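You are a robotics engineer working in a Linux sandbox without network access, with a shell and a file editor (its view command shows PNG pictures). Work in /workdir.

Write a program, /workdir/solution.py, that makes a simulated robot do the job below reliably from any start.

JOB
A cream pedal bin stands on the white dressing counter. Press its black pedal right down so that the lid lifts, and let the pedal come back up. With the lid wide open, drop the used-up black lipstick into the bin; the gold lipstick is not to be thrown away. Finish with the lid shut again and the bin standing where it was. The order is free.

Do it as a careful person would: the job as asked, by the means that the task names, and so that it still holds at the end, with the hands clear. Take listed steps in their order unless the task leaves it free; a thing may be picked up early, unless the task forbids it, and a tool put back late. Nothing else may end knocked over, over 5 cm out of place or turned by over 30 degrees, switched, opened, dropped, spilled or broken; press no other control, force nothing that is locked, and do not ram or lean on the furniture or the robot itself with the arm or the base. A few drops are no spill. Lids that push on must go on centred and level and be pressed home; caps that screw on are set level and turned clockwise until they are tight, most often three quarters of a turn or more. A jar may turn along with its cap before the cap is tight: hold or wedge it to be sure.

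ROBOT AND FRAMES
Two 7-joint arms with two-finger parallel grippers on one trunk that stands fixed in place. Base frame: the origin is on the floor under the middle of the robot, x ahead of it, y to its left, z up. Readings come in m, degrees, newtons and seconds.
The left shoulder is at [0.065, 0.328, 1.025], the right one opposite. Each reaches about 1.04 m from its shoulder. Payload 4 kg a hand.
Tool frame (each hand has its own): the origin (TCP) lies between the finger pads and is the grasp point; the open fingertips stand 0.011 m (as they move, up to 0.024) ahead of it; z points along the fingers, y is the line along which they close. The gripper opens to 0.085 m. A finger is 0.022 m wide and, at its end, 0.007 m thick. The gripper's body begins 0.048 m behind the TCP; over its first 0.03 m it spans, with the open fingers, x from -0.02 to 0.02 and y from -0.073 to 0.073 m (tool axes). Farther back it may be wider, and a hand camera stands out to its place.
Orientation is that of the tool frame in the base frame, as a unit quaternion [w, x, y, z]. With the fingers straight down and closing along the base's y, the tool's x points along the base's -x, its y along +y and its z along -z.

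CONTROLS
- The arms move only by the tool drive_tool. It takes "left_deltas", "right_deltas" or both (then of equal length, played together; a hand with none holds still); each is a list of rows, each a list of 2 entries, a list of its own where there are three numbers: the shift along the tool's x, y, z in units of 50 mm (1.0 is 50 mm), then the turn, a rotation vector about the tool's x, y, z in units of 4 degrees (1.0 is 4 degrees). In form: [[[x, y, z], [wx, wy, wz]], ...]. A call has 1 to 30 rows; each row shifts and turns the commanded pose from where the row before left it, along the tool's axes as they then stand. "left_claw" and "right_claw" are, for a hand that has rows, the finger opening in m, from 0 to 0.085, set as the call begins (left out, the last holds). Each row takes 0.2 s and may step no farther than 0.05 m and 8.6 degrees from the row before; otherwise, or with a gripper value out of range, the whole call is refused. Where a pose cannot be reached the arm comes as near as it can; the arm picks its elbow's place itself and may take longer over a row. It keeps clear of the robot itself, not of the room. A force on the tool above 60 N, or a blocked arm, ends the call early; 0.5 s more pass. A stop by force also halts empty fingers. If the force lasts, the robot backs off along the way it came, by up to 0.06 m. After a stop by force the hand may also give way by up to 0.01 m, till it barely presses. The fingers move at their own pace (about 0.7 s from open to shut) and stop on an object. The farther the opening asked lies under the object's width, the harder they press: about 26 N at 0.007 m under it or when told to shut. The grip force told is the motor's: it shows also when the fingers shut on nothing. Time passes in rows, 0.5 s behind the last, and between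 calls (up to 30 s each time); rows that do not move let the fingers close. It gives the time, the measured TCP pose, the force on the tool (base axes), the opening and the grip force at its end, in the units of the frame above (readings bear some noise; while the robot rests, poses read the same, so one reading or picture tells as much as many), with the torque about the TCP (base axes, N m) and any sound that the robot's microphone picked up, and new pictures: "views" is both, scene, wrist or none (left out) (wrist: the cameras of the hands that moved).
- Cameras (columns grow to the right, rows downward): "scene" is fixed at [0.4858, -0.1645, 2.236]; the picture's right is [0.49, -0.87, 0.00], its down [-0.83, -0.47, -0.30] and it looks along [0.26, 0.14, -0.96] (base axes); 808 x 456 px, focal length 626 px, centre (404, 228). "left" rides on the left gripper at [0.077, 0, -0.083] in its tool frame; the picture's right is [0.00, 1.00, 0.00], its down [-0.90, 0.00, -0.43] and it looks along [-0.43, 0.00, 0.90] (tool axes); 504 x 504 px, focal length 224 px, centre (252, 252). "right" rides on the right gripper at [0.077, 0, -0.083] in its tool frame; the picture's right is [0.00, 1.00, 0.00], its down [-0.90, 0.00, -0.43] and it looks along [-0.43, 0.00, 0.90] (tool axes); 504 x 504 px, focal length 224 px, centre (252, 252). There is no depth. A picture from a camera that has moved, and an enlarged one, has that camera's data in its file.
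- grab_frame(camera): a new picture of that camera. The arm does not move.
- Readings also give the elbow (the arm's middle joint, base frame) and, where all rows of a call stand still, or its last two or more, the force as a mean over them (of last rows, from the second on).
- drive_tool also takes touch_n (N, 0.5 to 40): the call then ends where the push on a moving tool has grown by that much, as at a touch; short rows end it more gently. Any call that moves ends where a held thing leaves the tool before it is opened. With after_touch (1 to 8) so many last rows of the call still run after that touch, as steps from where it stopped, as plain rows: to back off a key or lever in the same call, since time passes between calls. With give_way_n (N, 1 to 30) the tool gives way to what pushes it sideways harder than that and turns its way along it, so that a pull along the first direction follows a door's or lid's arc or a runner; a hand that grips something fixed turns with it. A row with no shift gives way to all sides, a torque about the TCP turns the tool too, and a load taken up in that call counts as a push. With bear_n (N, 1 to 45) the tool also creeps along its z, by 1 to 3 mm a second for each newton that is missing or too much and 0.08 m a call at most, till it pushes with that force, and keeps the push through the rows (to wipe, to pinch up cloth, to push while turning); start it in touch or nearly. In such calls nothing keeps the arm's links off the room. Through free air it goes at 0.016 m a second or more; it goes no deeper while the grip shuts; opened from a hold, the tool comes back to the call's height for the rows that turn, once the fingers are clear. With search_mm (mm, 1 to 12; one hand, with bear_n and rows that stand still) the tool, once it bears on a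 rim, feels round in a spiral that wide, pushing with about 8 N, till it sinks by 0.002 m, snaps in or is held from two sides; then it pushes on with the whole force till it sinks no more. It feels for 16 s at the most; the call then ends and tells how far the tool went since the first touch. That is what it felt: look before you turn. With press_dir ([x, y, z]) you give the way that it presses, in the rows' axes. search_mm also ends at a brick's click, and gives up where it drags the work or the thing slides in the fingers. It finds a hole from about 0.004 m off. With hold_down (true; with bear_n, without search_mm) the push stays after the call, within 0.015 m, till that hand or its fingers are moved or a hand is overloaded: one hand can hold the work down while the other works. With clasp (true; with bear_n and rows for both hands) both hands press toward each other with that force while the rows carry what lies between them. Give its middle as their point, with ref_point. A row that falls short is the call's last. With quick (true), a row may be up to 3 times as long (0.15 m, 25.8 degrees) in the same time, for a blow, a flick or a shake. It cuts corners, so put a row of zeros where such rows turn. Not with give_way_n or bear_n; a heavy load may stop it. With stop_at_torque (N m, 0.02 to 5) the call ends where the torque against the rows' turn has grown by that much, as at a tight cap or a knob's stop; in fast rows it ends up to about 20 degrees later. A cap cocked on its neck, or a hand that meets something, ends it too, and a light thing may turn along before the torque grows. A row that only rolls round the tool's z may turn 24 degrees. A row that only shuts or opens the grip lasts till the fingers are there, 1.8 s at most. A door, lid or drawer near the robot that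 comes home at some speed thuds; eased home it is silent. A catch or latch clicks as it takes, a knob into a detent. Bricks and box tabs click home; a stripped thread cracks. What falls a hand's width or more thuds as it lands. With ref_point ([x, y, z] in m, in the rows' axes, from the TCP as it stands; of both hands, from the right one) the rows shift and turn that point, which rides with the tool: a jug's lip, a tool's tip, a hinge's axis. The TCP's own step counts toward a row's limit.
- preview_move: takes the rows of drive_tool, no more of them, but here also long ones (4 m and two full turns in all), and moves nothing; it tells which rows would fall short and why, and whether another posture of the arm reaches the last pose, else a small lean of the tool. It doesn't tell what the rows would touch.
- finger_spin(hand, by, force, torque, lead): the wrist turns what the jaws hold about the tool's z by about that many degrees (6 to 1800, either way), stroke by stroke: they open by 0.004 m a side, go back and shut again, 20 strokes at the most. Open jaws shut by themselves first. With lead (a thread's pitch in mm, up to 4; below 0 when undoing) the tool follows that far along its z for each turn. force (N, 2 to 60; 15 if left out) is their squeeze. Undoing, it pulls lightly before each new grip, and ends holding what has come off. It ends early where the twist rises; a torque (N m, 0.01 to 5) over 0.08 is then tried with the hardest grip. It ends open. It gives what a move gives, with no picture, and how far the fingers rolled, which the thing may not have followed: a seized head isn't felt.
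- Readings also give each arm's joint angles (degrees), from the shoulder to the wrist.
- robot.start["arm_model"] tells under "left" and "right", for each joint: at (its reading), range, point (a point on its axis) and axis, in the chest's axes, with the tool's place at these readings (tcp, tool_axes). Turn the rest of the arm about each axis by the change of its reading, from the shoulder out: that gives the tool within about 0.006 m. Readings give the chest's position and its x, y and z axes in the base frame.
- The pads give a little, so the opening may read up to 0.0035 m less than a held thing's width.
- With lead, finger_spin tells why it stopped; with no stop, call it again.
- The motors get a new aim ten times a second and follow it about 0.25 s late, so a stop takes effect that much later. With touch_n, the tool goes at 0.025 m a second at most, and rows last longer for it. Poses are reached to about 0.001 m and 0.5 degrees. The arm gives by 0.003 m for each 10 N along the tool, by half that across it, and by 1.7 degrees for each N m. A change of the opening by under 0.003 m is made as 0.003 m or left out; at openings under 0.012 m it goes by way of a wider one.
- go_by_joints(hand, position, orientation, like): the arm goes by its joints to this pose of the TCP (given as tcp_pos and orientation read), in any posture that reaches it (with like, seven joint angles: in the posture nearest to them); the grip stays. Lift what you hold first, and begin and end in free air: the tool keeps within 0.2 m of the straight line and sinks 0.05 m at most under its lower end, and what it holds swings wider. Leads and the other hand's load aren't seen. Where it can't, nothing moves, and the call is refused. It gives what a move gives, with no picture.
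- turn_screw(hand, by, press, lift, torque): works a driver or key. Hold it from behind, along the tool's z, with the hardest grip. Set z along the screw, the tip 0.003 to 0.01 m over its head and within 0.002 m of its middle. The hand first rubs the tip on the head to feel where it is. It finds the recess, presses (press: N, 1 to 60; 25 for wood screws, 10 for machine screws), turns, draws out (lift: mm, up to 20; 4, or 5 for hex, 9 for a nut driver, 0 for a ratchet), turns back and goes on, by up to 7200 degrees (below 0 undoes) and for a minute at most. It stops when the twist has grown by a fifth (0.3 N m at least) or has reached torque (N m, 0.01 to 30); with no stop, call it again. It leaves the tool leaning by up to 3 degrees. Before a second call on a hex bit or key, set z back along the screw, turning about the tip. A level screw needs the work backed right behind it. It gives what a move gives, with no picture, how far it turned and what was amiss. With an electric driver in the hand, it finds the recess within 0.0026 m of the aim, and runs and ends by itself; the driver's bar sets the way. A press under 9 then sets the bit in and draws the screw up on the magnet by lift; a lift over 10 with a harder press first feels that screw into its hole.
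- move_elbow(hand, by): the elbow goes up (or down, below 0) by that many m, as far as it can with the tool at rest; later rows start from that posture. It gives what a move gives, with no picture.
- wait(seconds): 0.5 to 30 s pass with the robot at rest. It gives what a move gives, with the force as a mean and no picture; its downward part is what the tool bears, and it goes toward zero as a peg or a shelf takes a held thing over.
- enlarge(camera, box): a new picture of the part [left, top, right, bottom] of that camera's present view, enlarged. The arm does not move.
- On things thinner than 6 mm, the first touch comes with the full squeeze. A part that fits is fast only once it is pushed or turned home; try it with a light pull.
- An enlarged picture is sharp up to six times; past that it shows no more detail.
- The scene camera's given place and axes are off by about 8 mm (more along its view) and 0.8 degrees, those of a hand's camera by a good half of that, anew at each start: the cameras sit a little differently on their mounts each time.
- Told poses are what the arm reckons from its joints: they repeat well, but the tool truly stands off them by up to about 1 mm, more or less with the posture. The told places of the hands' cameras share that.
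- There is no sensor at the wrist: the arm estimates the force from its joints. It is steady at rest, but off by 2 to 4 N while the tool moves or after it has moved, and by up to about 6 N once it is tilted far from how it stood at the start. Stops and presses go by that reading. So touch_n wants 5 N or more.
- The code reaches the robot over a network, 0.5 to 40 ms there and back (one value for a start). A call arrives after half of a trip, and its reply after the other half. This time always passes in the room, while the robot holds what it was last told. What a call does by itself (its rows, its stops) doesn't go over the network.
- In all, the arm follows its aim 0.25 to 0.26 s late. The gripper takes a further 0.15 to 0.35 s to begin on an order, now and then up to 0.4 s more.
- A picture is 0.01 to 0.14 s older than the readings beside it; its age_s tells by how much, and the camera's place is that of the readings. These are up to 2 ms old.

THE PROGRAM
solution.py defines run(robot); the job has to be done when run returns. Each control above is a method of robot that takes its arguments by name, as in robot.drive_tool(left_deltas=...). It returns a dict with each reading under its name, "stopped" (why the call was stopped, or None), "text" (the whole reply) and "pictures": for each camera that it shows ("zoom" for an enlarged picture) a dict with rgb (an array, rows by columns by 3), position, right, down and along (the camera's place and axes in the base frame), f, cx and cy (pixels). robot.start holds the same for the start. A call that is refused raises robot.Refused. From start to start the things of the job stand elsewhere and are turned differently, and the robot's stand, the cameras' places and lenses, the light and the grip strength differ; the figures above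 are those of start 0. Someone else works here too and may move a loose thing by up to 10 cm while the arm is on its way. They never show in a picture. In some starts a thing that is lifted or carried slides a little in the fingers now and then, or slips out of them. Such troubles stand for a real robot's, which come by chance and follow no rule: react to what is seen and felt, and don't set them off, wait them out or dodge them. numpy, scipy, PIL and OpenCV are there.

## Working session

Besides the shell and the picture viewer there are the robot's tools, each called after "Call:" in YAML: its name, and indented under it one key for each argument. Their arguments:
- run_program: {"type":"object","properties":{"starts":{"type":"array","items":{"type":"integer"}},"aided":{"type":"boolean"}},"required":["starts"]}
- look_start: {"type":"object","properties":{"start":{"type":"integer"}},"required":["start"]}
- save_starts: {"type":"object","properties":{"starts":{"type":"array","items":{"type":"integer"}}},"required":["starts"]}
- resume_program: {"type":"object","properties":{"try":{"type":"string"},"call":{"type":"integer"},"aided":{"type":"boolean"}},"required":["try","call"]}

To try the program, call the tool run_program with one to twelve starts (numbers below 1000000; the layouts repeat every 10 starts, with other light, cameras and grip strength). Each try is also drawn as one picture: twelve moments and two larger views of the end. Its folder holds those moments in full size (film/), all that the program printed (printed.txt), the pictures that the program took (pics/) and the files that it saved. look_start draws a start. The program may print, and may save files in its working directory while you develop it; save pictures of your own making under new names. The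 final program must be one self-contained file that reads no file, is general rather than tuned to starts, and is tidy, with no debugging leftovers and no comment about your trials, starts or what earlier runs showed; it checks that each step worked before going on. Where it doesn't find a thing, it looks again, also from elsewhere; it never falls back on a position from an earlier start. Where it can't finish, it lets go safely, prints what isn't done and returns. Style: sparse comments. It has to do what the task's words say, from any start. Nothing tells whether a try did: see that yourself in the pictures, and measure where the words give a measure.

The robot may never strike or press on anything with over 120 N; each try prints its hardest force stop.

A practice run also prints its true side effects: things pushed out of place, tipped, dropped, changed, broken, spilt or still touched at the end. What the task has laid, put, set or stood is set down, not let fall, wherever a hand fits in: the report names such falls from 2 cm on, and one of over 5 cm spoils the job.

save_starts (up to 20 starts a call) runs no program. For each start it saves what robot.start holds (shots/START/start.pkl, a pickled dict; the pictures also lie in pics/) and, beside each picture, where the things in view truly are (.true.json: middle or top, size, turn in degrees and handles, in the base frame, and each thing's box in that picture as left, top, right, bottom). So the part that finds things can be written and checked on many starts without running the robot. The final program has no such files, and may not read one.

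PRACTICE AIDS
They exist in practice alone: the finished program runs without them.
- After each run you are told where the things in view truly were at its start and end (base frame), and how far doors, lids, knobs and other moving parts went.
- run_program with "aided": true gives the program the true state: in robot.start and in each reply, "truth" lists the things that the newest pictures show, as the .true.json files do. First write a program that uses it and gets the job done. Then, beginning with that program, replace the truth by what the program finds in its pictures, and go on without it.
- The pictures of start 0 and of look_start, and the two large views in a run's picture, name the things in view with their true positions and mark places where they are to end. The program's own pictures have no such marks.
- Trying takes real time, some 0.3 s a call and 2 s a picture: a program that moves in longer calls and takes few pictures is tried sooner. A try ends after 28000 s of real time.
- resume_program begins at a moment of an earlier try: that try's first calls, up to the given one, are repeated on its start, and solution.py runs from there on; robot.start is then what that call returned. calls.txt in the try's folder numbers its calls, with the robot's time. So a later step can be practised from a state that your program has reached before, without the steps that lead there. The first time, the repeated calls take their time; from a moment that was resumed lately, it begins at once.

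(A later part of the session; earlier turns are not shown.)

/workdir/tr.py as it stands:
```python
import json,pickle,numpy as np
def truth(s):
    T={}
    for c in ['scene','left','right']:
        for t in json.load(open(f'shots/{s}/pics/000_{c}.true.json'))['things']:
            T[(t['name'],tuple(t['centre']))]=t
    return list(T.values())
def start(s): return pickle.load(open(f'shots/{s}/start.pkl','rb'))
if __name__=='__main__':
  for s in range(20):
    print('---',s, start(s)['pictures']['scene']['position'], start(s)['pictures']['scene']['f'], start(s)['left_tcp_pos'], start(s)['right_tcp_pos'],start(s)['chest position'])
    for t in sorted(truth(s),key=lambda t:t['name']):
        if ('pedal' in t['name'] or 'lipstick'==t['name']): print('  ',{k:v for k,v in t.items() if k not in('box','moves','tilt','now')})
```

View /workdir/pics/w.png

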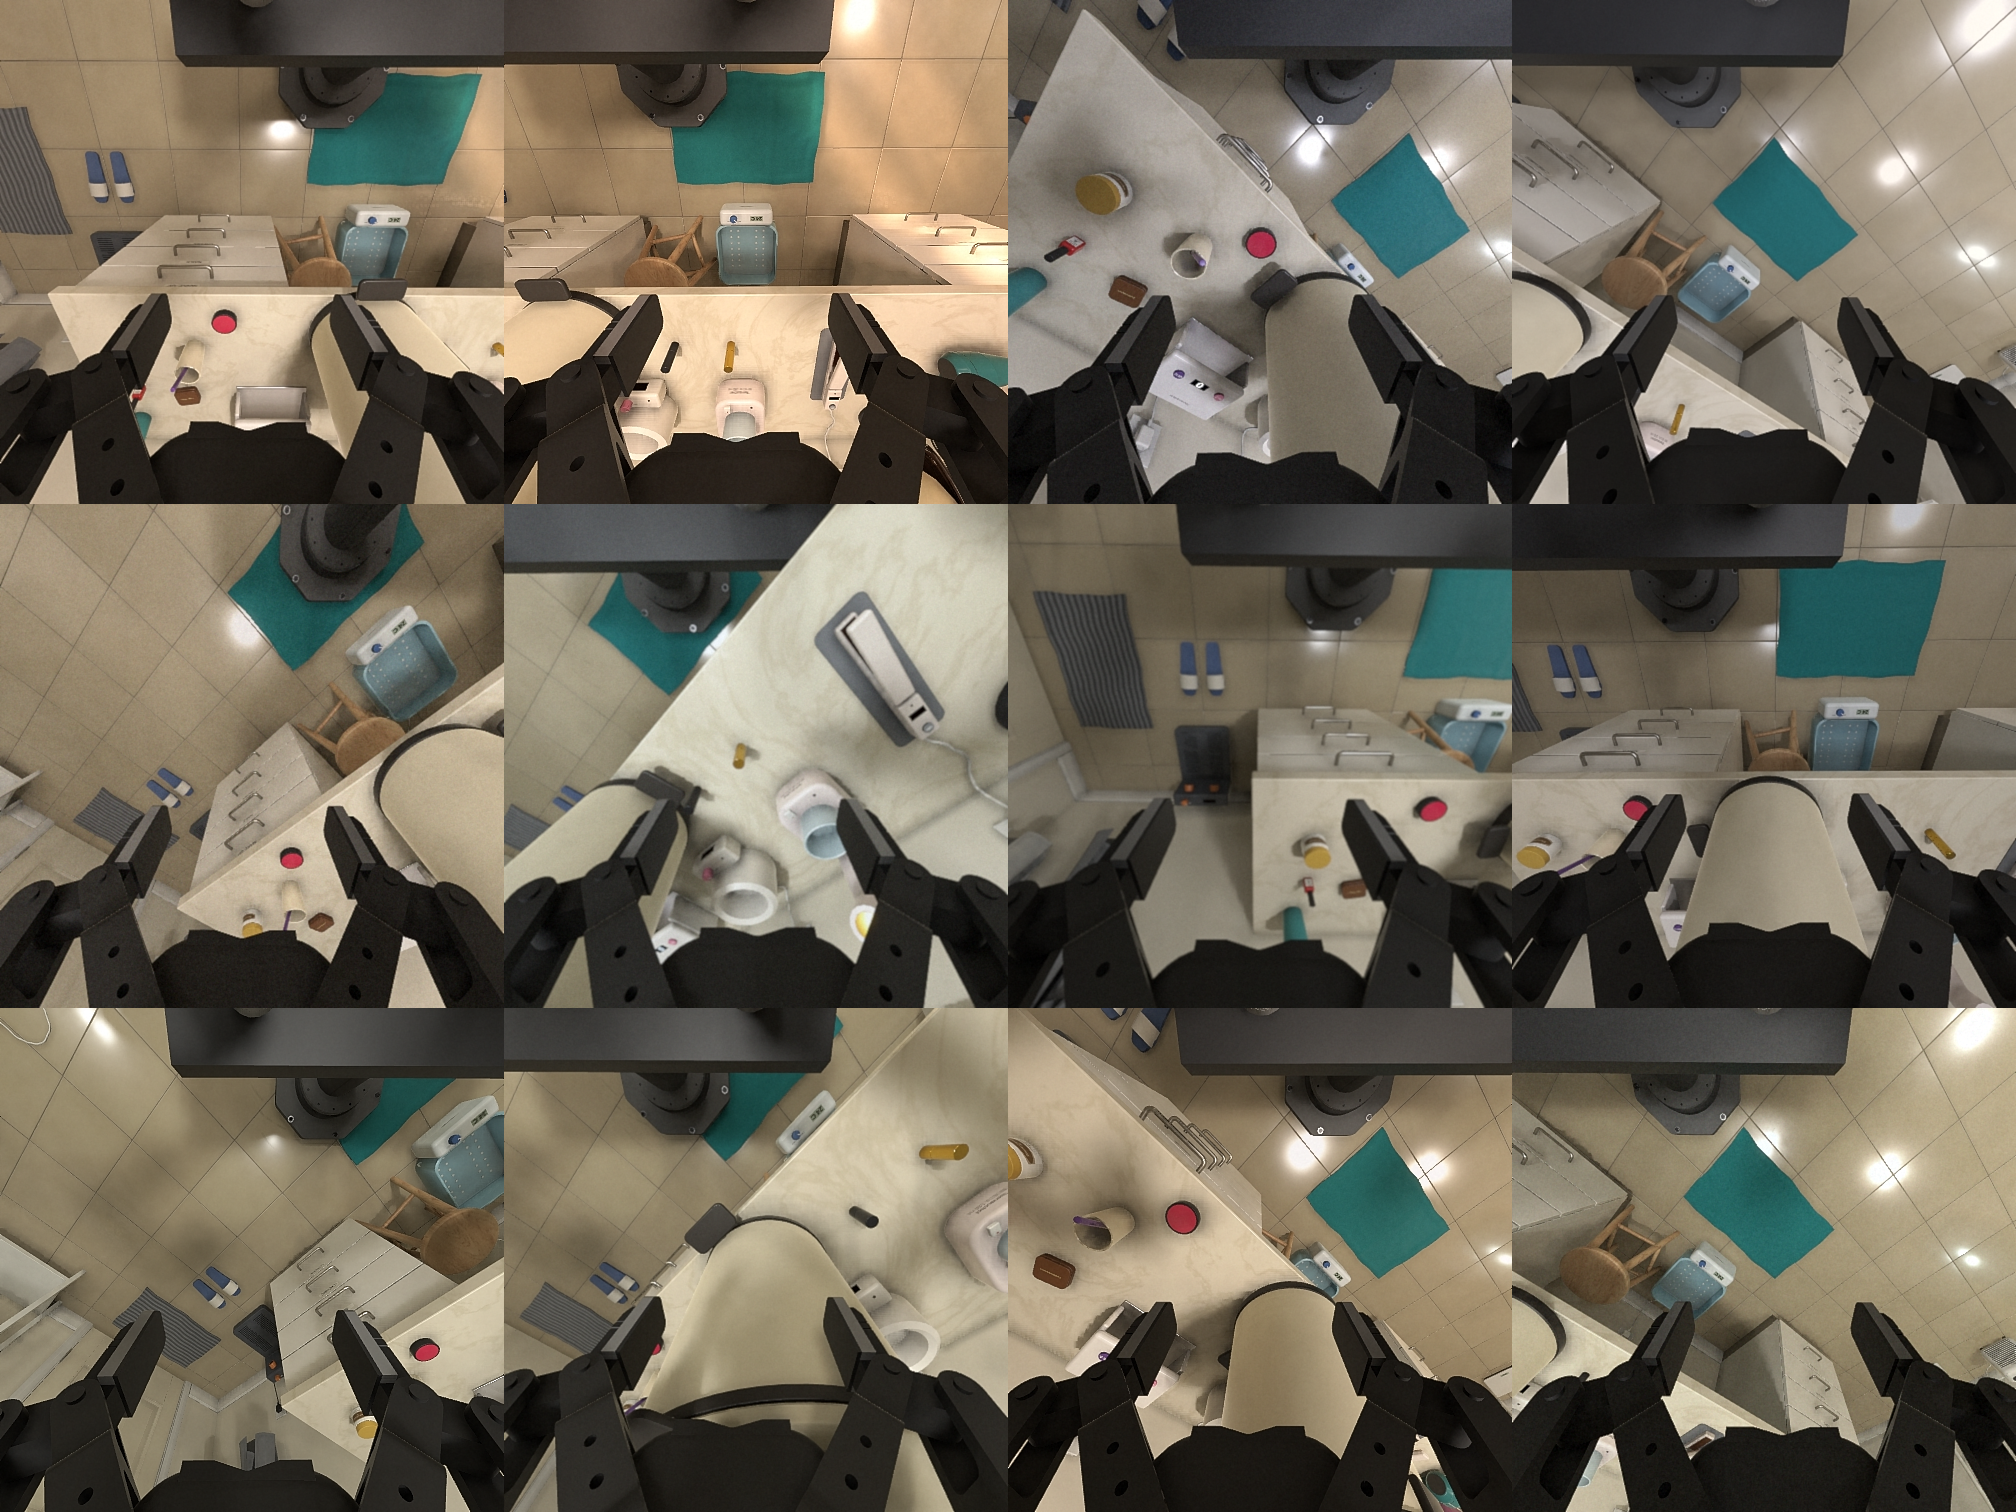

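```bash
cd /workdir; cat > t2.py <<'E'
from tr import *
for s in range(10):
    T={}
    for k in (s,s+10):
        for t in truth(k): T[(t['name'],tuple(t['centre']))]=t
    T=list(T.values())
    b=[t for t in T if t['name']=='pedal bin'][0]; p=[t for t in T if t['name']=='pedal'][0]
    c=np.array(b['centre'][:2]); h=np.array(p['handles'][0][:2])
    caps=[t for t in T if t['name'].startswith('lipstick')]
    cy=caps[0]['yaw'] if caps else 0
    yaw=np.radians(cy); R=np.array([[np.cos(yaw),np.sin(yaw)],[-np.sin(yaw),np.cos(yaw)]]); R=R.T
    R=R.T if cy==0 else R.T
    print(s,'bin',c,'pedal',h,'dir',np.round(np.degrees(np.arctan2(*(h-c)[::-1]))),'counter yaw',cy,'rel dir',np.round(np.degrees(np.arctan2(*(R@(h-c))[::-1]))), 'bin in counter fr',np.round(R@c,3))
    for t in caps:
        q=np.array(t['centre'][:2]); print('    ',t['name'],q,'rel bin',np.round(R@(q-c),3),'dist',np.round(np.linalg.norm(q-c),3),'to pedal',np.round(np.linalg.norm(q-h),3), np.round(R@q,3))
    for t in T:
        if 'pedal' not in t['name'] and 'lipst' not in t['name'] and 'size' in t: print('     ',t['name'],np.round(R@(np.array(t['centre'][:2])-c),3),t['size'],t['foot_top_z'])
E
python3 t2.py
```

```text
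0 bin [ 0.796 -0.058] pedal [0.687 0.049] dir 136.0 counter yaw 45.0 rel dir 91.0 bin in counter fr [ 0.522 -0.604]
     lipstick [0.643 0.134] rel bin [0.028 0.244] dist 0.246 to pedal 0.096 [ 0.549 -0.36 ]
     lipstick cap [0.544 0.233] rel bin [0.028 0.384] dist 0.385 to pedal 0.233 [ 0.549 -0.22 ]
     lipstick [0.544 0.233] rel bin [0.028 0.384] dist 0.385 to pedal 0.233 [ 0.549 -0.22 ]
     lipstick cap [0.643 0.134] rel bin [0.028 0.244] dist 0.246 to pedal 0.096 [ 0.549 -0.36 ]
      hair straightener [0.118 0.654] [0.038, 0.25, 0.036] [0.803, 0.839]
      heat mat [0.118 0.654] [0.096, 0.276, 0.003] [0.8, 0.803]
      facial steamer [0.248 0.404] [0.118, 0.179, 0.263] [0.8, 1.063]
1 bin [ 0.707 -0.073] pedal [ 0.554 -0.077] dir -179.0 counter yaw 0.0 rel dir -179.0 bin in counter fr [ 0.707 -0.073]
     lipstick [0.75 0.14] rel bin [0.043 0.213] dist 0.217 to pedal 0.292 [0.75 0.14]
      gel polish pot [-0.037 -0.327] [0.06, 0.06, 0.018] [0.8, 0.818]
2 bin [ 0.666 -0.201] pedal [ 0.559 -0.31 ] dir -134.0 counter yaw -45.0 rel dir -89.0 bin in counter fr [0.613 0.329]
     lipstick [ 0.912 -0.007] rel bin [0.037 0.311] dist 0.313 to pedal 0.465 [0.65 0.64]
      nail brush [ 0.025 -0.308] [0.012, 0.012, 0.17] [0.802, 0.958]
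      brush pot [ 0.047 -0.309] [0.06, 0.057, 0.08] [0.8, 0.88]
      gel polish pot [-0.043 -0.228] [0.06, 0.06, 0.018] [0.8, 0.818]
      face cream lid [ 0.067 -0.479] [0.06, 0.06, 0.014] [0.84, 0.854]
      face cream jar [ 0.067 -0.479] [0.06, 0.06, 0.05] [0.8, 0.85]
3 bin [0.667 0.053] pedal [0.544 0.145] dir 143.0 counter yaw 45.0 rel dir 98.0 bin in counter fr [ 0.509 -0.434]
     lipstick [0.573 0.205] rel bin [0.041 0.174] dist 0.179 to pedal 0.067 [ 0.55 -0.26]
     lipstick cap [0.474 0.304] rel bin [0.041 0.314] dist 0.317 to pedal 0.174 [ 0.55 -0.12]
     lipstick [0.474 0.304] rel bin [0.041 0.314] dist 0.317 to pedal 0.174 [ 0.55 -0.12]
     lipstick cap [0.573 0.205] rel bin [0.041 0.174] dist 0.179 to pedal 0.067 [ 0.55 -0.26]
      facial steamer [0.261 0.334] [0.118, 0.179, 0.263] [0.8, 1.063]
      hair straightener [0.131 0.585] [0.038, 0.25, 0.036] [0.803, 0.839]
      heat mat [0.131 0.585] [0.096, 0.276, 0.003] [0.8, 0.803]
4 bin [0.665 0.341] pedal [0.69 0.19] dir -81.0 counter yaw 0.0 rel dir -81.0 bin in counter fr [0.665 0.341]
     lipstick [0.7  0.59] rel bin [0.035 0.249] dist 0.251 to pedal 0.4 [0.7  0.59]
5 bin [ 0.719 -0.17 ] pedal [ 0.625 -0.291] dir -128.0 counter yaw -45.0 rel dir -83.0 bin in counter fr [0.629 0.388]
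     lipstick [0.983 0.064] rel bin [0.021 0.352] dist 0.353 to pedal 0.504 [0.65 0.74]
      nail brush [ 0.01  -0.269] [0.012, 0.012, 0.17] [0.802, 0.958]
      face cream lid [ 0.051 -0.438] [0.06, 0.06, 0.014] [0.84, 0.854]
      brush pot [ 0.032 -0.268] [0.06, 0.057, 0.08] [0.8, 0.88]
      face cream jar [ 0.051 -0.438] [0.06, 0.06, 0.05] [0.8, 0.85]
      gel polish pot [-0.059 -0.189] [0.06, 0.06, 0.018] [0.8, 0.818]
      nail polish cap [ 0.191 -0.438] [0.016, 0.016, 0.034] [0.837, 0.871]
6 bin [0.811 0.035] pedal [0.708 0.148] dir 132.0 counter yaw 45.0 rel dir 87.0 bin in counter fr [ 0.598 -0.549]
     lipstick [0.643 0.276] rel bin [0.052 0.289] dist 0.294 to pedal 0.144 [ 0.65 -0.26]
     lipstick cap [0.544 0.375] rel bin [0.052 0.429] dist 0.432 to pedal 0.28 [ 0.65 -0.12]
     lipstick [0.544 0.375] rel bin [0.052 0.429] dist 0.432 to pedal 0.28 [ 0.65 -0.12]
     lipstick cap [0.643 0.276] rel bin [0.052 0.289] dist 0.294 to pedal 0.144 [ 0.65 -0.26]
      heat mat [0.141 0.699] [0.096, 0.276, 0.003] [0.8, 0.803]
      hair straightener [0.141 0.699] [0.038, 0.25, 0.036] [0.803, 0.839]
7 bin [0.528 0.366] pedal [0.418 0.26 ] dir -136.0 counter yaw 45.0 rel dir 179.0 bin in counter fr [ 0.632 -0.115]
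     lipstick [0.396 0.523] rel bin [0.018 0.204] dist 0.205 to pedal 0.264 [0.65 0.09]
     lipstick cap [0.396 0.523] rel bin [0.018 0.204] dist 0.205 to pedal 0.264 [0.65 0.09]
     lipstick cap [0.297 0.622] rel bin [0.018 0.344] dist 0.345 to pedal 0.382 [0.65 0.23]
     lipstick [0.297 0.622] rel bin [0.018 0.344] dist 0.345 to pedal 0.382 [0.65 0.23]
8 bin [ 0.754 -0.199] pedal [ 0.656 -0.317] dir -130.0 counter yaw -45.0 rel dir -85.0 bin in counter fr [0.674 0.392]
     lipstick [ 0.983 -0.007] rel bin [0.026 0.298] dist 0.299 to pedal 0.451 [0.7  0.69]
      nail brush [ 0.014 -0.322] [0.012, 0.012, 0.17] [0.802, 0.958]
      brush pot [ 0.037 -0.322] [0.06, 0.057, 0.08] [0.8, 0.88]
      gel polish pot [-0.054 -0.243] [0.06, 0.06, 0.018] [0.8, 0.818]
      face cream lid [ 0.056 -0.493] [0.06, 0.06, 0.014] [0.84, 0.854]
      face cream jar [ 0.056 -0.493] [0.06, 0.06, 0.05] [0.8, 0.85]
9 bin [ 0.667 -0.268] pedal [ 0.757 -0.392] dir -54.0 counter yaw -45.0 rel dir -9.0 bin in counter fr [0.661 0.282]
     lipstick [ 0.841 -0.148] rel bin [0.038 0.208] dist 0.211 to pedal 0.258 [0.699 0.49 ]
      gel polish pot [-0.041 -0.332] [0.06, 0.06, 0.018] [0.8, 0.818]
      nail brush [ 0.028 -0.412] [0.012, 0.012, 0.17] [0.802, 0.958]
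      brush pot [ 0.049 -0.412] [0.06, 0.057, 0.08] [0.8, 0.88]
```

Call:
look_start:
  start: 9

```text
time: 0.0
left_tcp_pos: [0.3741, 0.3352, 1.129]
left_orientation: [0.0, -0.001, 1.0, -0.001]
left_ft_force: [0.0, 0.0, 0.0]
left_wrist_torque: [0.0, 0.0, 0.0]
left_opening: 0.085
left_gripper_force: 0.1
left_joint angles: [109.1, -33.3, 66.6, 92.8, 30.7, 100.1, 139.5]
left_elbow: [0.143, 0.5401, 1.3798]
right_tcp_pos: [0.3727, -0.3356, 1.1293]
right_orientation: [0.0, -0.001, 1.0, -0.001]
right_ft_force: [0.0, 0.0, 0.0]
right_wrist_torque: [0.0, 0.0, 0.0]
right_opening: 0.085
right_gripper_force: 0.1
right_joint angles: [116.8, -42.0, 60.0, 92.8, 37.4, 107.5, 128.2]
right_elbow: [0.1929, -0.5739, 1.3411]
chest position: [0.0, 0.0001, 1.0248]
chest axes: [[1.0, 0.0, 0.0], [0.0, 1.0, 0.0], [0.0, 0.0, 1.0]]
pictures: runs/002_start9/pics/000_scene.png, runs/002_start9/pics/000_right.png, runs/002_start9/pics/000_left.png
```

View /workdir/runs/002_start9/pics/000_scene.png

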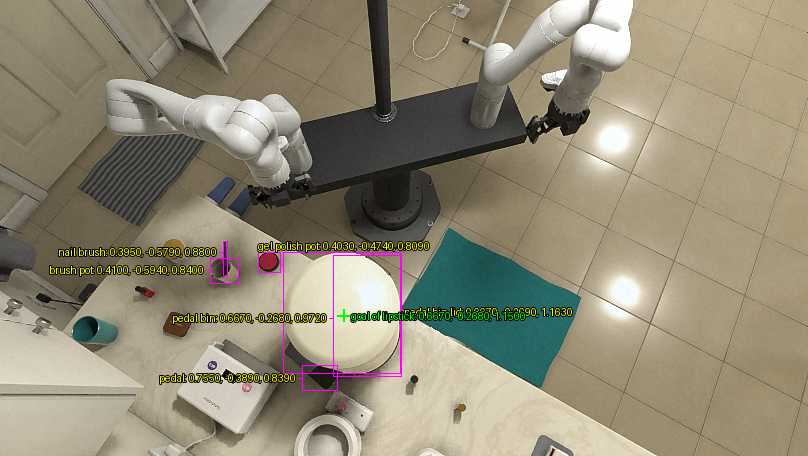

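```bash
cd /workdir; python3 -c "
from PIL import Image
im=Image.new('RGB',(1616,456*4))
for i in range(8):
    s=12+i
    im.paste(Image.open(f'shots/{s}/pics/000_scene.png'),((i%2)*808,(i//2)*456))
im.save(f'pics/m3.png')
"
```

```text
(no output)
```

View /workdir/pics/m3.png

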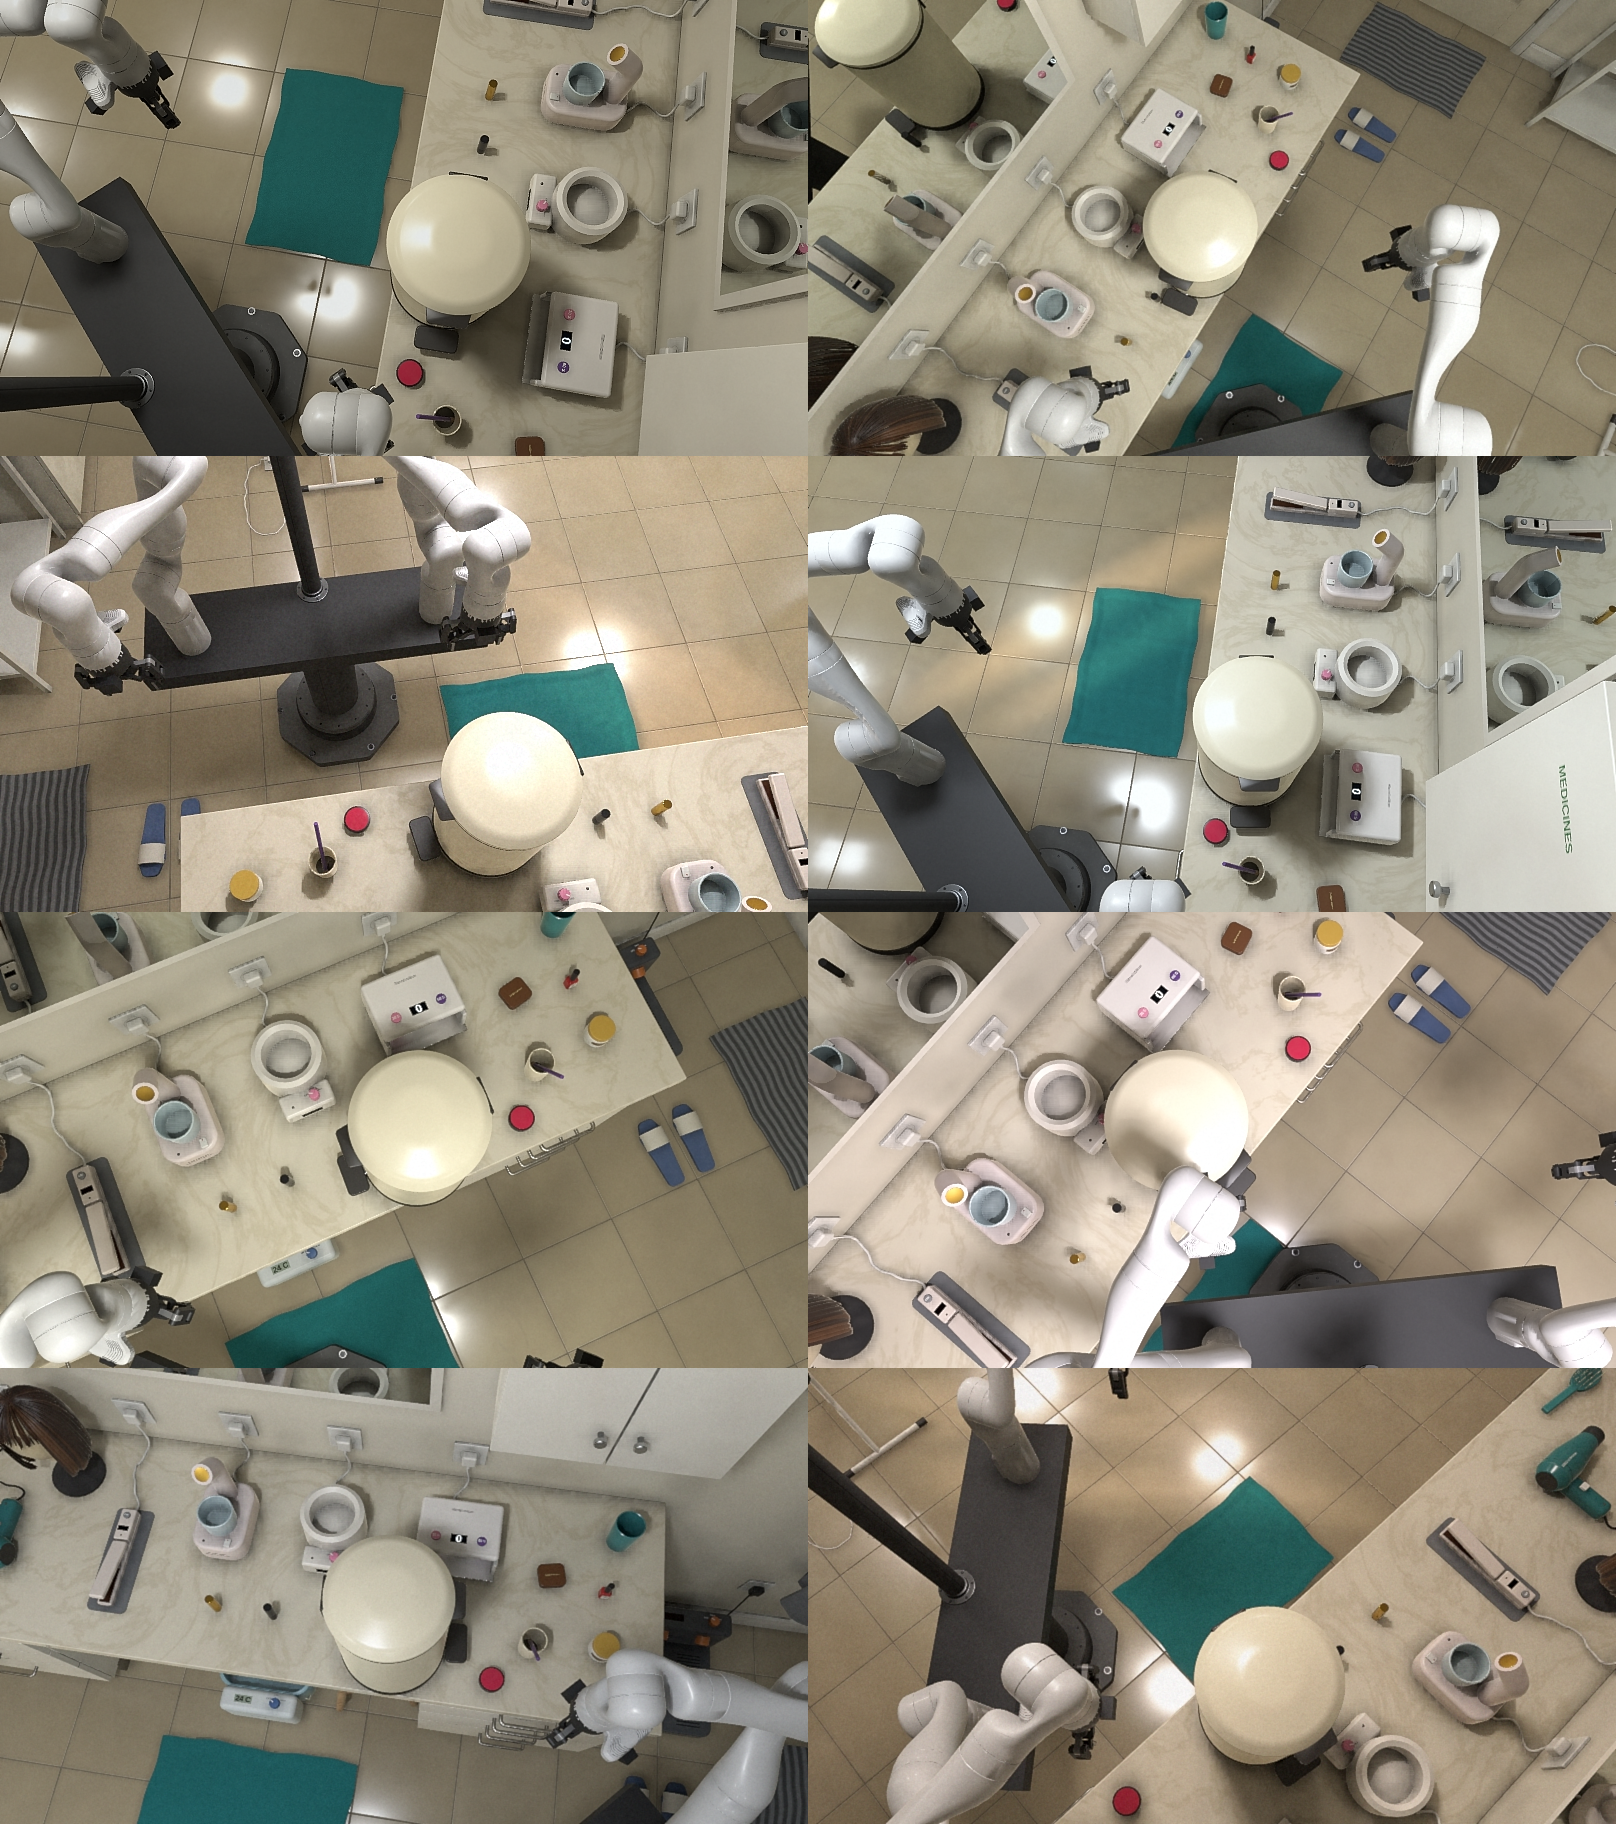

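```bash
cd /workdir; cat > base.py <<'E'
import numpy as np
from scipy.spatial.transform import Rotation as Rot
def unit(v): v=np.asarray(v,float); return v/np.linalg.norm(v)
def q2R(q): return Rot.from_quat([q[1],q[2],q[3],q[0]]).as_matrix()
def R2q(R): x,y,z,w=Rot.from_matrix(R).as_quat(); return [float(w),float(x),float(y),float(z)]
def frame(z,xhint):
    z=unit(z); x=unit(np.asarray(xhint,float)-z*np.dot(xhint,z)); return np.column_stack([x,np.cross(z,x),z])
class Bot:
    def __init__(s,robot): s.r=robot; s.o=robot.start
    def pose(s,h): return np.array(s.o[h+'_tcp_pos']),q2R(s.o[h+'_orientation'])
    def rows(s,h,p,R,step=0.03,ang=6):
        p0,R0=s.pose(h); rv=Rot.from_matrix(R0.T@R).as_rotvec()
        n=int(max(1,np.ceil(np.linalg.norm(p-p0)/step),np.ceil(np.degrees(np.linalg.norm(rv))/ang)))
        out=[]
        for i in range(n):
            Ri=R0@Rot.from_rotvec(rv*i/n).as_matrix()
            out.append([(Ri.T@(p-p0)/n/0.05).tolist(),(np.degrees(rv)/n/4).tolist()])
        return out
    def move(s,h,p,R,claw=None,step=0.03,ang=6,**k):
        rows=s.rows(h,np.asarray(p,float),R,step,ang)
        while rows:
            a={h+'_deltas':rows[:30]}; rows=rows[30:]
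            if claw is not None: a[h+'_claw']=claw
            s.o=s.r.drive_tool(**a,**k)
        s.show(h)
        return s.o
    def show(s,h):
        o=s.o; print('t',o['time'],h,o[h+'_tcp_pos'],'F',o[h+'_ft_force'],'q',o[h+'_joint angles'],'open',o[h+'_opening'],o['stopped'])
def thing(o,n):
    for t in o.get('truth',[]):
        if t['name']==n: return t
E
cat > exp.py <<'E'
def run(robot):
    b=Bot(robot)
    print(robot.start['truth'] if not isinstance(robot.start['truth'],list) else len(robot.start['truth']))
    c=np.array(thing(b.o,'pedal bin')['centre']); hd=np.array(thing(b.o,'pedal')['handles'][0])
    d=unit((hd-c)*[1,1,0]); up=np.array([0,0,1.])
    t=np.radians(50)
    z=-d*np.sin(t)-up*np.cos(t)
    R=frame(z,-d)
    R=frame(-d*np.sin(np.radians(20))-up*np.cos(np.radians(20)),d)
    z=R[:,2]
    p=hd+d*0.005-z*0.024
    b.move('right',p+up*0.2+d*0.1,R,claw=0.0,views='both')
    b.move('right',p+up*0.08+d*0.03,R,views='wrist')
    robot.enlarge(camera='right',box=[126,126,378,378])
    b.move('right',p+up*0.015,R,views='wrist')
    for i in range(12):
        p0,R0=b.pose('right')
        b.o=robot.drive_tool(right_deltas=[[(R0.T@(-up*0.004)/0.05).tolist(),[0,0,0]]]+[[[0,0,0],[0,0,0]]]*2,views='scene' )
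        b.show('right'); print('   lid',thing(b.o,'pedal bin lid')['now'],'pedal',(thing(b.o,'pedal') or {}).get('now'),thing(b.o,'pedal bin')['centre'],thing(b.o,'pedal bin')['tilt'])
        if b.o['right_ft_force'][2]>40: break
    print(b.o['text'])
    o=robot.grab_frame(camera='left'); print(o.keys())
    b.move('right',p+up*0.03,R,views='scene')
    print(b.o['text'])
    for i in range(6):
        print(b.o['time'],'   lid',thing(b.o,'pedal bin lid')['now'],'pedal',(thing(b.o,'pedal') or {}).get('now'))
        b.o=robot.drive_tool(right_deltas=[[[0,0,0],[0,0,0]]],views='scene')
    print(b.o['text'])
E
cat base.py exp.py > solution.py
```

```text
(no output)
```

Call:
run_program:
  starts: [1]
  aided: true

```text
start 1: the program ran to its end; ended at 24 s after 24 calls; force stops 0; side effects: none; picture: runs/003_start1/film.png
truly, at the start (base frame, m): pedal middle [0.557, -0.077, 0.839], turned to -0.0 degrees (shut 0.0, open 6.0); pedal bin lid middle [0.706, -0.073, 1.163], turned to -0.0 degrees (shut 0.0, open 94.0); lipstick middle [0.75, 0.14, 0.825], turned 0.0 degrees; pedal bin middle [0.707, -0.073, 0.972], turned -89.0 degrees; gel polish pot middle [0.67, -0.4, 0.809], turned 0.0 degrees
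truly, at the end (base frame, m): pedal middle [0.557, -0.077, 0.839], turned to -0.0 degrees (shut 0.0, open 6.0); pedal bin lid middle [0.706, -0.073, 1.163], turned to -0.0 degrees (shut 0.0, open 94.0); lipstick middle [0.75, 0.14, 0.825], turned 0.0 degrees; pedal bin middle [0.707, -0.073, 0.972], turned -89.0 degrees; lipstick cap middle [0.75, 0.14, 0.85], turned 0.0 degrees; gel polish pot middle [0.67, -0.4, 0.809], turned 0.0 degrees; wax warmer dial middle [0.9, 0.01, 0.86], turned to 0.0 degrees (shut 0.0, open 120.0); lipstick cap middle [0.75, 0.28, 0.85], turned 0.0 degrees; lipstick middle [0.75, 0.28, 0.825], turned 0.0 degrees; nail brush middle [0.739, -0.48, 0.88], turned -11.0 degrees
truly, parts that move: pedal turns from 0 (shut) to 6 (open) degrees: -0 at the start, -0 to 6.5 on the way, -0 at the end; pedal bin lid turns from 0 (shut) to 94 (open) degrees: -0 at the start, -0 to 68.2 on the way, -0 at the end; wax warmer dial turns from 0 (shut) to 120 (open) degrees: 0 at the start, 0 to 0 on the way, 0 at the end
ight_orientation: [0.175, -0.011, 0.984, 0.004]
right_ft_force: [0.1, 3.0, 14.8]
right_mean force: [0.18, 3.1, 14.29]
right_wrist_torque: [-0.5, 0.23, -0.05]
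right_opening: 0.0
right_gripper_force: 34.3
right_joint angles: [-105.8, -65.1, -96.7, 102.2, -76.6, 61.0, -151.1]
right_elbow: [0.1532, 0.0429, 1.196]
right joints allow a turn about the tool's z of: [20.0, -360.0]
chest position: [-0.0001, 0.0, 1.025]
chest axes: [[1.0, 0.0, 0.0002], [0.0, 1.0, 0.0], [-0.0002, 0.0, 1.0]]
dict_keys(['stopped', 'text', 'taken', 'truth', 'pictures'])
t 20.0 right [0.5401, -0.0777, 0.8906] F [0.5, 2.7, 0.1] q [-104.8, -61.5, -92.1, 98.8, -69.9, 65.6, -155.2] open 0.0 None
time: 20.0
left_tcp_pos: [0.3738, 0.3359, 1.1293]
left_orientation: [0.001, -0.001, 1.0, 0.0]
left_ft_force: [0.7, -1.4, 1.0]
left_wrist_torque: [0.38, 0.05, -0.09]
left_opening: 0.0852
left_gripper_force: 0.1
left_joint angles: [-106.6, -14.6, -83.4, 89.8, -14.6, 91.8, -157.1]
left_elbow: [0.082, 0.2189, 1.43]
right_tcp_pos: [0.5401, -0.0777, 0.8906]
right_orientation: [0.173, -0.011, 0.985, -0.001]
right_ft_force: [0.5, 2.7, 0.1]
right_wrist_torque: [-0.39, -0.05, -0.18]
right_opening: 0.0
right_gripper_force: 32.2
right_joint angles: [-104.8, -61.5, -92.1, 98.8, -69.9, 65.6, -155.2]
right_elbow: [0.1429, 0.034, 1.2201]
right joints allow a turn about the tool's z of: [20.0, -360.0]
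chest position: [0.0001, 0.0, 1.025]
chest axes: [[1.0, 0.0, 0.0], [0.0, 1.0, 0.0], [0.0, 0.0, 1.0]]
20.0    lid 51.4 pedal -0.0
20.7    lid -0.0 pedal -0.0
21.4    lid -0.0 pedal -0.0
22.1    lid -0.0 pedal -0.0
22.9    lid -0.0 pedal -0.0
23.6    lid -0.0 pedal -0.0
time: 24.4
left_tcp_pos: [0.3738, 0.3359, 1.1293]
left_orientation: [0.001, -0.001, 1.0, 0.0]
left_ft_force: [0.5, -1.3, 1.1]
left_mean force: [0.76, -1.39, 1.09]
left_wrist_torque: [0.37, 0.04, -0.09]
left_opening: 0.0852
left_gripper_force: 0.1
left_joint angles: [-106.6, -14.6, -83.4, 89.8, -14.6, 91.8, -157.1]
left_elbow: [0.082, 0.2189, 1.43]
right_tcp_pos: [0.5403, -0.0777, 0.8899]
right_orientation: [0.173, -0.011, 0.985, -0.002]
right_ft_force: [0.3, 2.7, 0.1]
right_mean force: [0.26, 2.65, 0.04]
right_wrist_torque: [-0.42, -0.08, -0.2]
right_opening: 0.0
right_gripper_force: 31.9
right_joint angles: [-104.8, -61.6, -92.2, 98.8, -69.9, 65.6, -155.1]
right_elbow: [0.1439, 0.0341, 1.2202]
right joints allow a turn about the tool's z of: [20.0, -360.0]
chest position: [0.0001, 0.0, 1.025]
chest axes: [[1.0, 0.0, 0.0], [0.0, 1.0, 0.0], [0.0, 0.0, 1.0]]
```

```bash
cd /workdir; head -c 4500 runs/003_start1/printed.txt; ls runs/003_start1 runs/003_start1/pics | head -60; python3 -c "
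from tr import *
for s in range(20): d=start(s); print(s,d['left_joint angles'],d['right_joint angles'])
"
```

```text
5
t 2.6 right [0.4398, -0.0789, 1.0665] F [-0.3, 1.8, -0.5] q [-86.5, -47.6, -71.0, 94.8, -50.3, 81.2, -165.3] open 0.0 None
t 4.3 right [0.5114, -0.0789, 0.9466] F [-1.0, 3.3, 1.9] q [-99.8, -56.0, -86.3, 99.4, -63.7, 69.3, -157.1] open 0.0 None
t 5.4 right [0.541, -0.0782, 0.8813] F [-1.2, 2.3, 2.2] q [-105.2, -61.8, -93.2, 99.7, -71.3, 64.5, -154.1] open 0.0 None
t 6.5 right [0.5406, -0.0776, 0.8773] F [-1.4, 2.6, 1.8] q [-105.2, -62.2, -93.5, 99.8, -71.6, 64.3, -154.0] open 0.0 None
   lid -0.0 pedal -0.0 [0.707, -0.073, 0.972] 0
t 7.7 right [0.5405, -0.0771, 0.8735] F [-1.3, 1.3, 1.3] q [-105.2, -62.5, -93.8, 100.1, -72.1, 64.0, -153.8] open 0.0 None
   lid -0.0 pedal -0.0 [0.707, -0.073, 0.972] 0
t 8.8 right [0.5403, -0.0773, 0.8698] F [-1.3, 2.5, 2.9] q [-105.3, -62.7, -94.1, 100.3, -72.5, 63.7, -153.5] open 0.0 None
   lid -0.0 pedal 0.0 [0.707, -0.073, 0.972] 0
t 9.9 right [0.5403, -0.0773, 0.8697] F [-3.0, 2.3, 9.0] q [-105.3, -62.7, -94.1, 100.4, -72.6, 63.6, -153.4] open 0.0 None
   lid -0.0 pedal 0.0 [0.707, -0.073, 0.972] 0
t 11.1 right [0.5402, -0.0771, 0.8692] F [-4.4, 1.8, 14.8] q [-105.3, -62.8, -94.2, 100.5, -72.8, 63.5, -153.3] open 0.0 None
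   lid 1.3 pedal 0.1 [0.707, -0.073, 0.972] 0
t 12.2 right [0.5401, -0.0773, 0.8651] F [-4.8, 0.8, 15.5] q [-105.3, -63.1, -94.5, 100.7, -73.3, 63.2, -153.0] open 0.0 None
   lid 10.6 pedal 1.0 [0.707, -0.073, 0.972] 0
t 13.3 right [0.5401, -0.0771, 0.8605] F [-4.7, 1.2, 15.3] q [-105.4, -63.4, -94.9, 101.0, -73.8, 62.8, -152.7] open 0.0 None
   lid 21.0 pedal 2.0 [0.707, -0.073, 0.972] 0
t 14.5 right [0.54, -0.0771, 0.8557] F [-4.1, 1.9, 14.3] q [-105.5, -63.8, -95.3, 101.2, -74.3, 62.5, -152.4] open 0.0 None
   lid 31.7 pedal 3.0 [0.707, -0.073, 0.972] 0
t 15.6 right [0.5404, -0.077, 0.8509] F [-2.8, 2.4, 12.1] q [-105.6, -64.2, -95.7, 101.5, -75.0, 62.1, -152.1] open 0.0 None
   lid 43.5 pedal 4.1 [0.707, -0.073, 0.972] 0
t 16.8 right [0.5406, -0.077, 0.846] F [-1.8, 1.2, 10.7] q [-105.7, -64.6, -96.1, 101.7, -75.5, 61.7, -151.8] open 0.0 None
   lid 54.0 pedal 5.1 [0.707, -0.073, 0.972] 0
t 17.9 right [0.5407, -0.0773, 0.8413] F [0.1, 3.2, 8.6] q [-105.9, -64.9, -96.6, 102.0, -76.3, 61.2, -151.3] open 0.0 None
   lid 65.1 pedal 6.2 [0.707, -0.073, 0.972] 0
t 19.0 right [0.541, -0.077, 0.8398] F [0.1, 3.0, 14.8] q [-105.8, -65.1, -96.7, 102.2, -76.6, 61.0, -151.1] open 0.0 None
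   lid 68.2 pedal 6.5 [0.707, -0.073, 0.972] 0
time: 19.0
left_tcp_pos: [0.3736, 0.3359, 1.1294]
left_orientation: [0.001, -0.001, 1.0, 0.0]
left_ft_force: [0.3, -1.5, 0.8]
left_mean force: [0.27, -1.49, 0.82]
left_wrist_torque: [0.26, 0.0, -0.02]
left_opening: 0.0852
left_gripper_force: 0.1
left_joint angles: [-106.6, -14.6, -83.4, 89.8, -14.6, 91.8, -157.1]
left_elbow: [0.082, 0.2189, 1.43]
right_tcp_pos: [0.541, -0.077, 0.8398]
right_orientation: [0.175, -0.011, 0.984, 0.004]
right_ft_force: [0.1, 3.0, 14.8]
right_mean force: [0.18, 3.1, 14.29]
right_wrist_torque: [-0.5, 0.23, -0.05]
right_opening: 0.0
right_gripper_force: 34.3
right_joint angles: [-105.8, -65.1, -96.7, 102.2, -76.6, 61.0, -151.1]
right_elbow: [0.1532, 0.0429, 1.196]
right joints allow a turn about the tool's z of: [20.0, -360.0]
chest position: [-0.0001, 0.0, 1.025]
chest axes: [[1.0, 0.0, 0.0002], [0.0, 1.0, 0.0], [-0.0002, 0.0, 1.0]]
dict_keys(['stopped', 'text', 'taken', 'truth', 'pictures'])
t 20.0 right [0.5401, -0.0777, 0.8906] F [0.5, 2.7, 0.1] q [-104.8, -61.5, -92.1, 98.8, -69.9, 65.6, -155.2] open 0.0 None
time: 20.0
left_tcp_pos: [0.3738, 0.3359, 1.1293]
left_orientation: [0.001, -0.001, 1.0, 0.0]
left_ft_force: [0.7, -1.4, 1.0]
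left_wrist_torque: [0.38, 0.05, -0.09]
left_opening: 0.0852
left_gripper_force: 0.1
left_joint angles: [-106.6, -14.6, -83.4, 89.8, -14.6, 91.8, -157.1]
left_elbow: [0.082, 0.2189, 1.43]
right_tcp_pos: [0.5401, -0.0777, 0.8906]
right_orientation: [0.173, -0.011, 0.985, -0.001]
right_ft_force: [0.5, 2.7, 0.1]
right_wrist_torque: [-0.39, -0.05, -0.18]
right_opening: 0.0
right_gripper_force: 32.2
right_joint angles: [-104.8, -61.5, -92.1, 98.8, -69.9, 65.6, -155.2]
right_elbow: [0.1429, 0.034, 1.2201]
right joints allow a turn about the tool's z of: [20.0, -360.0]
chest position: [0.0001, 0.0, 1.025]
chest axes: [[1.0, 0.0, 0.0], [0.0, 1.0, 0.0], [0.0, 0.0, 1.0]]
20.0    lid 51.4 pedal -0.0
20.7    lid -0.0 pedal -0.0
21.4    lid -0.0 pedal -0.0
22.1    lid -0.0 pedal -0.0
22.9    lid -0.0 pedal -0.0
23.6    lid -0.0 pedal -0.0
time: 24.4
left_tcp_pos: [0.3738, 0.3359, 1.1293]
lefruns/003_start1:
calls.txt
film
film.png
pics
printed.txt
solution.py

runs/003_start1/pics:
000_left.json
000_left.png
000_right.json
000_right.png
000_scene.json
000_scene.png
001_right.json
001_right.png
001_scene.json
001_scene.png
002_right.json
002_right.png
003_zoom.json
003_zoom.png
004_right.json
004_right.png
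005_scene.json
005_scene.png
006_scene.json
006_scene.png
007_scene.json
007_scene.png
008_scene.json
008_scene.png
009_scene.json
009_scene.png
010_scene.json
010_scene.png
011_scene.json
011_scene.png
012_scene.json
012_scene.png
013_scene.json
013_scene.png
014_scene.json
014_scene.png
015_scene.json
015_scene.png
016_scene.json
016_scene.png
017_left.json
017_left.png
018_scene.json
018_scene.png
019_scene.json
019_scene.png
020_scene.json
020_scene.png
021_scene.json
021_scene.png
022_scene.json
0 [109.0, -33.4, 66.4, 92.8, 30.7, 100.3, 139.5] [116.8, -42.1, 60.0, 92.7, 37.4, 107.3, 128.2]
1 [-106.6, -14.6, -83.4, 89.8, -14.6, 91.8, -157.1] [-109.8, -22.0, -76.3, 89.9, -21.5, 95.2, -147.6]
2 [109.1, -33.2, 66.5, 92.8, 30.7, 100.2, 139.4] [116.8, -42.0, 60.0, 92.7, 37.4, 107.3, 128.2]
3 [-65.8, 32.3, -107.7, 89.8, 31.1, 99.6, 140.8] [38.1, 24.1, 64.1, 72.0, -21.7, 96.4, -158.6]
4 [-106.6, -14.6, -83.4, 89.8, -14.6, 91.9, -157.1] [-109.7, -22.0, -76.3, 89.8, -21.5, 95.2, -147.6]
5 [109.2, -33.3, 66.7, 92.8, 30.7, 100.2, 139.3] [116.8, -42.0, 60.0, 92.7, 37.4, 107.4, 128.2]
6 [-65.8, 32.3, -107.7, 89.8, 31.0, 99.5, 140.8] [38.2, 24.1, 64.1, 72.0, -21.7, 96.3, -158.6]
7 [109.1, -33.3, 66.5, 92.8, 30.8, 100.1, 139.5] [116.9, -42.0, 60.0, 92.7, 37.4, 107.3, 128.2]
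8 [109.0, -33.2, 66.6, 92.8, 30.8, 100.1, 139.5] [116.9, -41.9, 60.0, 92.8, 37.4, 107.3, 128.2]
9 [109.1, -33.3, 66.6, 92.8, 30.7, 100.1, 139.5] [116.8, -42.0, 60.0, 92.8, 37.4, 107.5, 128.2]
10 [109.0, -33.2, 66.6, 92.9, 30.7, 100.0, 139.5] [116.9, -42.0, 59.9, 92.7, 37.4, 107.4, 128.2]
11 [-106.6, -14.6, -83.4, 89.8, -14.6, 91.9, -157.1] [-109.7, -22.0, -76.3, 89.9, -21.5, 95.2, -147.6]
12 [109.0, -33.3, 66.5, 92.9, 30.7, 100.2, 139.6] [116.7, -41.7, 60.0, 92.7, 37.5, 107.3, 128.0]
13 [-65.8, 32.3, -107.8, 89.8, 31.0, 99.5, 140.8] [38.2, 24.2, 64.2, 72.0, -21.8, 96.4, -158.7]
14 [-106.6, -14.6, -83.4, 89.8, -14.6, 91.9, -157.1] [-109.7, -22.0, -76.3, 89.9, -21.5, 95.2, -147.5]
15 [109.0, -33.3, 66.6, 92.8, 30.8, 100.1, 139.5] [116.9, -42.1, 60.0, 92.7, 37.5, 107.5, 128.1]
16 [-65.8, 32.2, -107.7, 89.8, 31.0, 99.5, 140.7] [38.2, 24.1, 64.2, 72.1, -21.8, 96.3, -158.7]
17 [109.1, -33.3, 66.5, 92.8, 30.7, 100.1, 139.5] [116.8, -41.9, 60.0, 92.6, 37.4, 107.5, 128.2]
18 [109.0, -33.3, 66.6, 92.8, 30.8, 100.2, 139.5] [116.9, -42.1, 60.0, 92.7, 37.4, 107.3, 128.1]
19 [109.1, -33.3, 66.5, 92.7, 30.8, 100.2, 139.4] [116.9, -41.9, 60.0, 92.8, 37.4, 107.4, 128.2]
```

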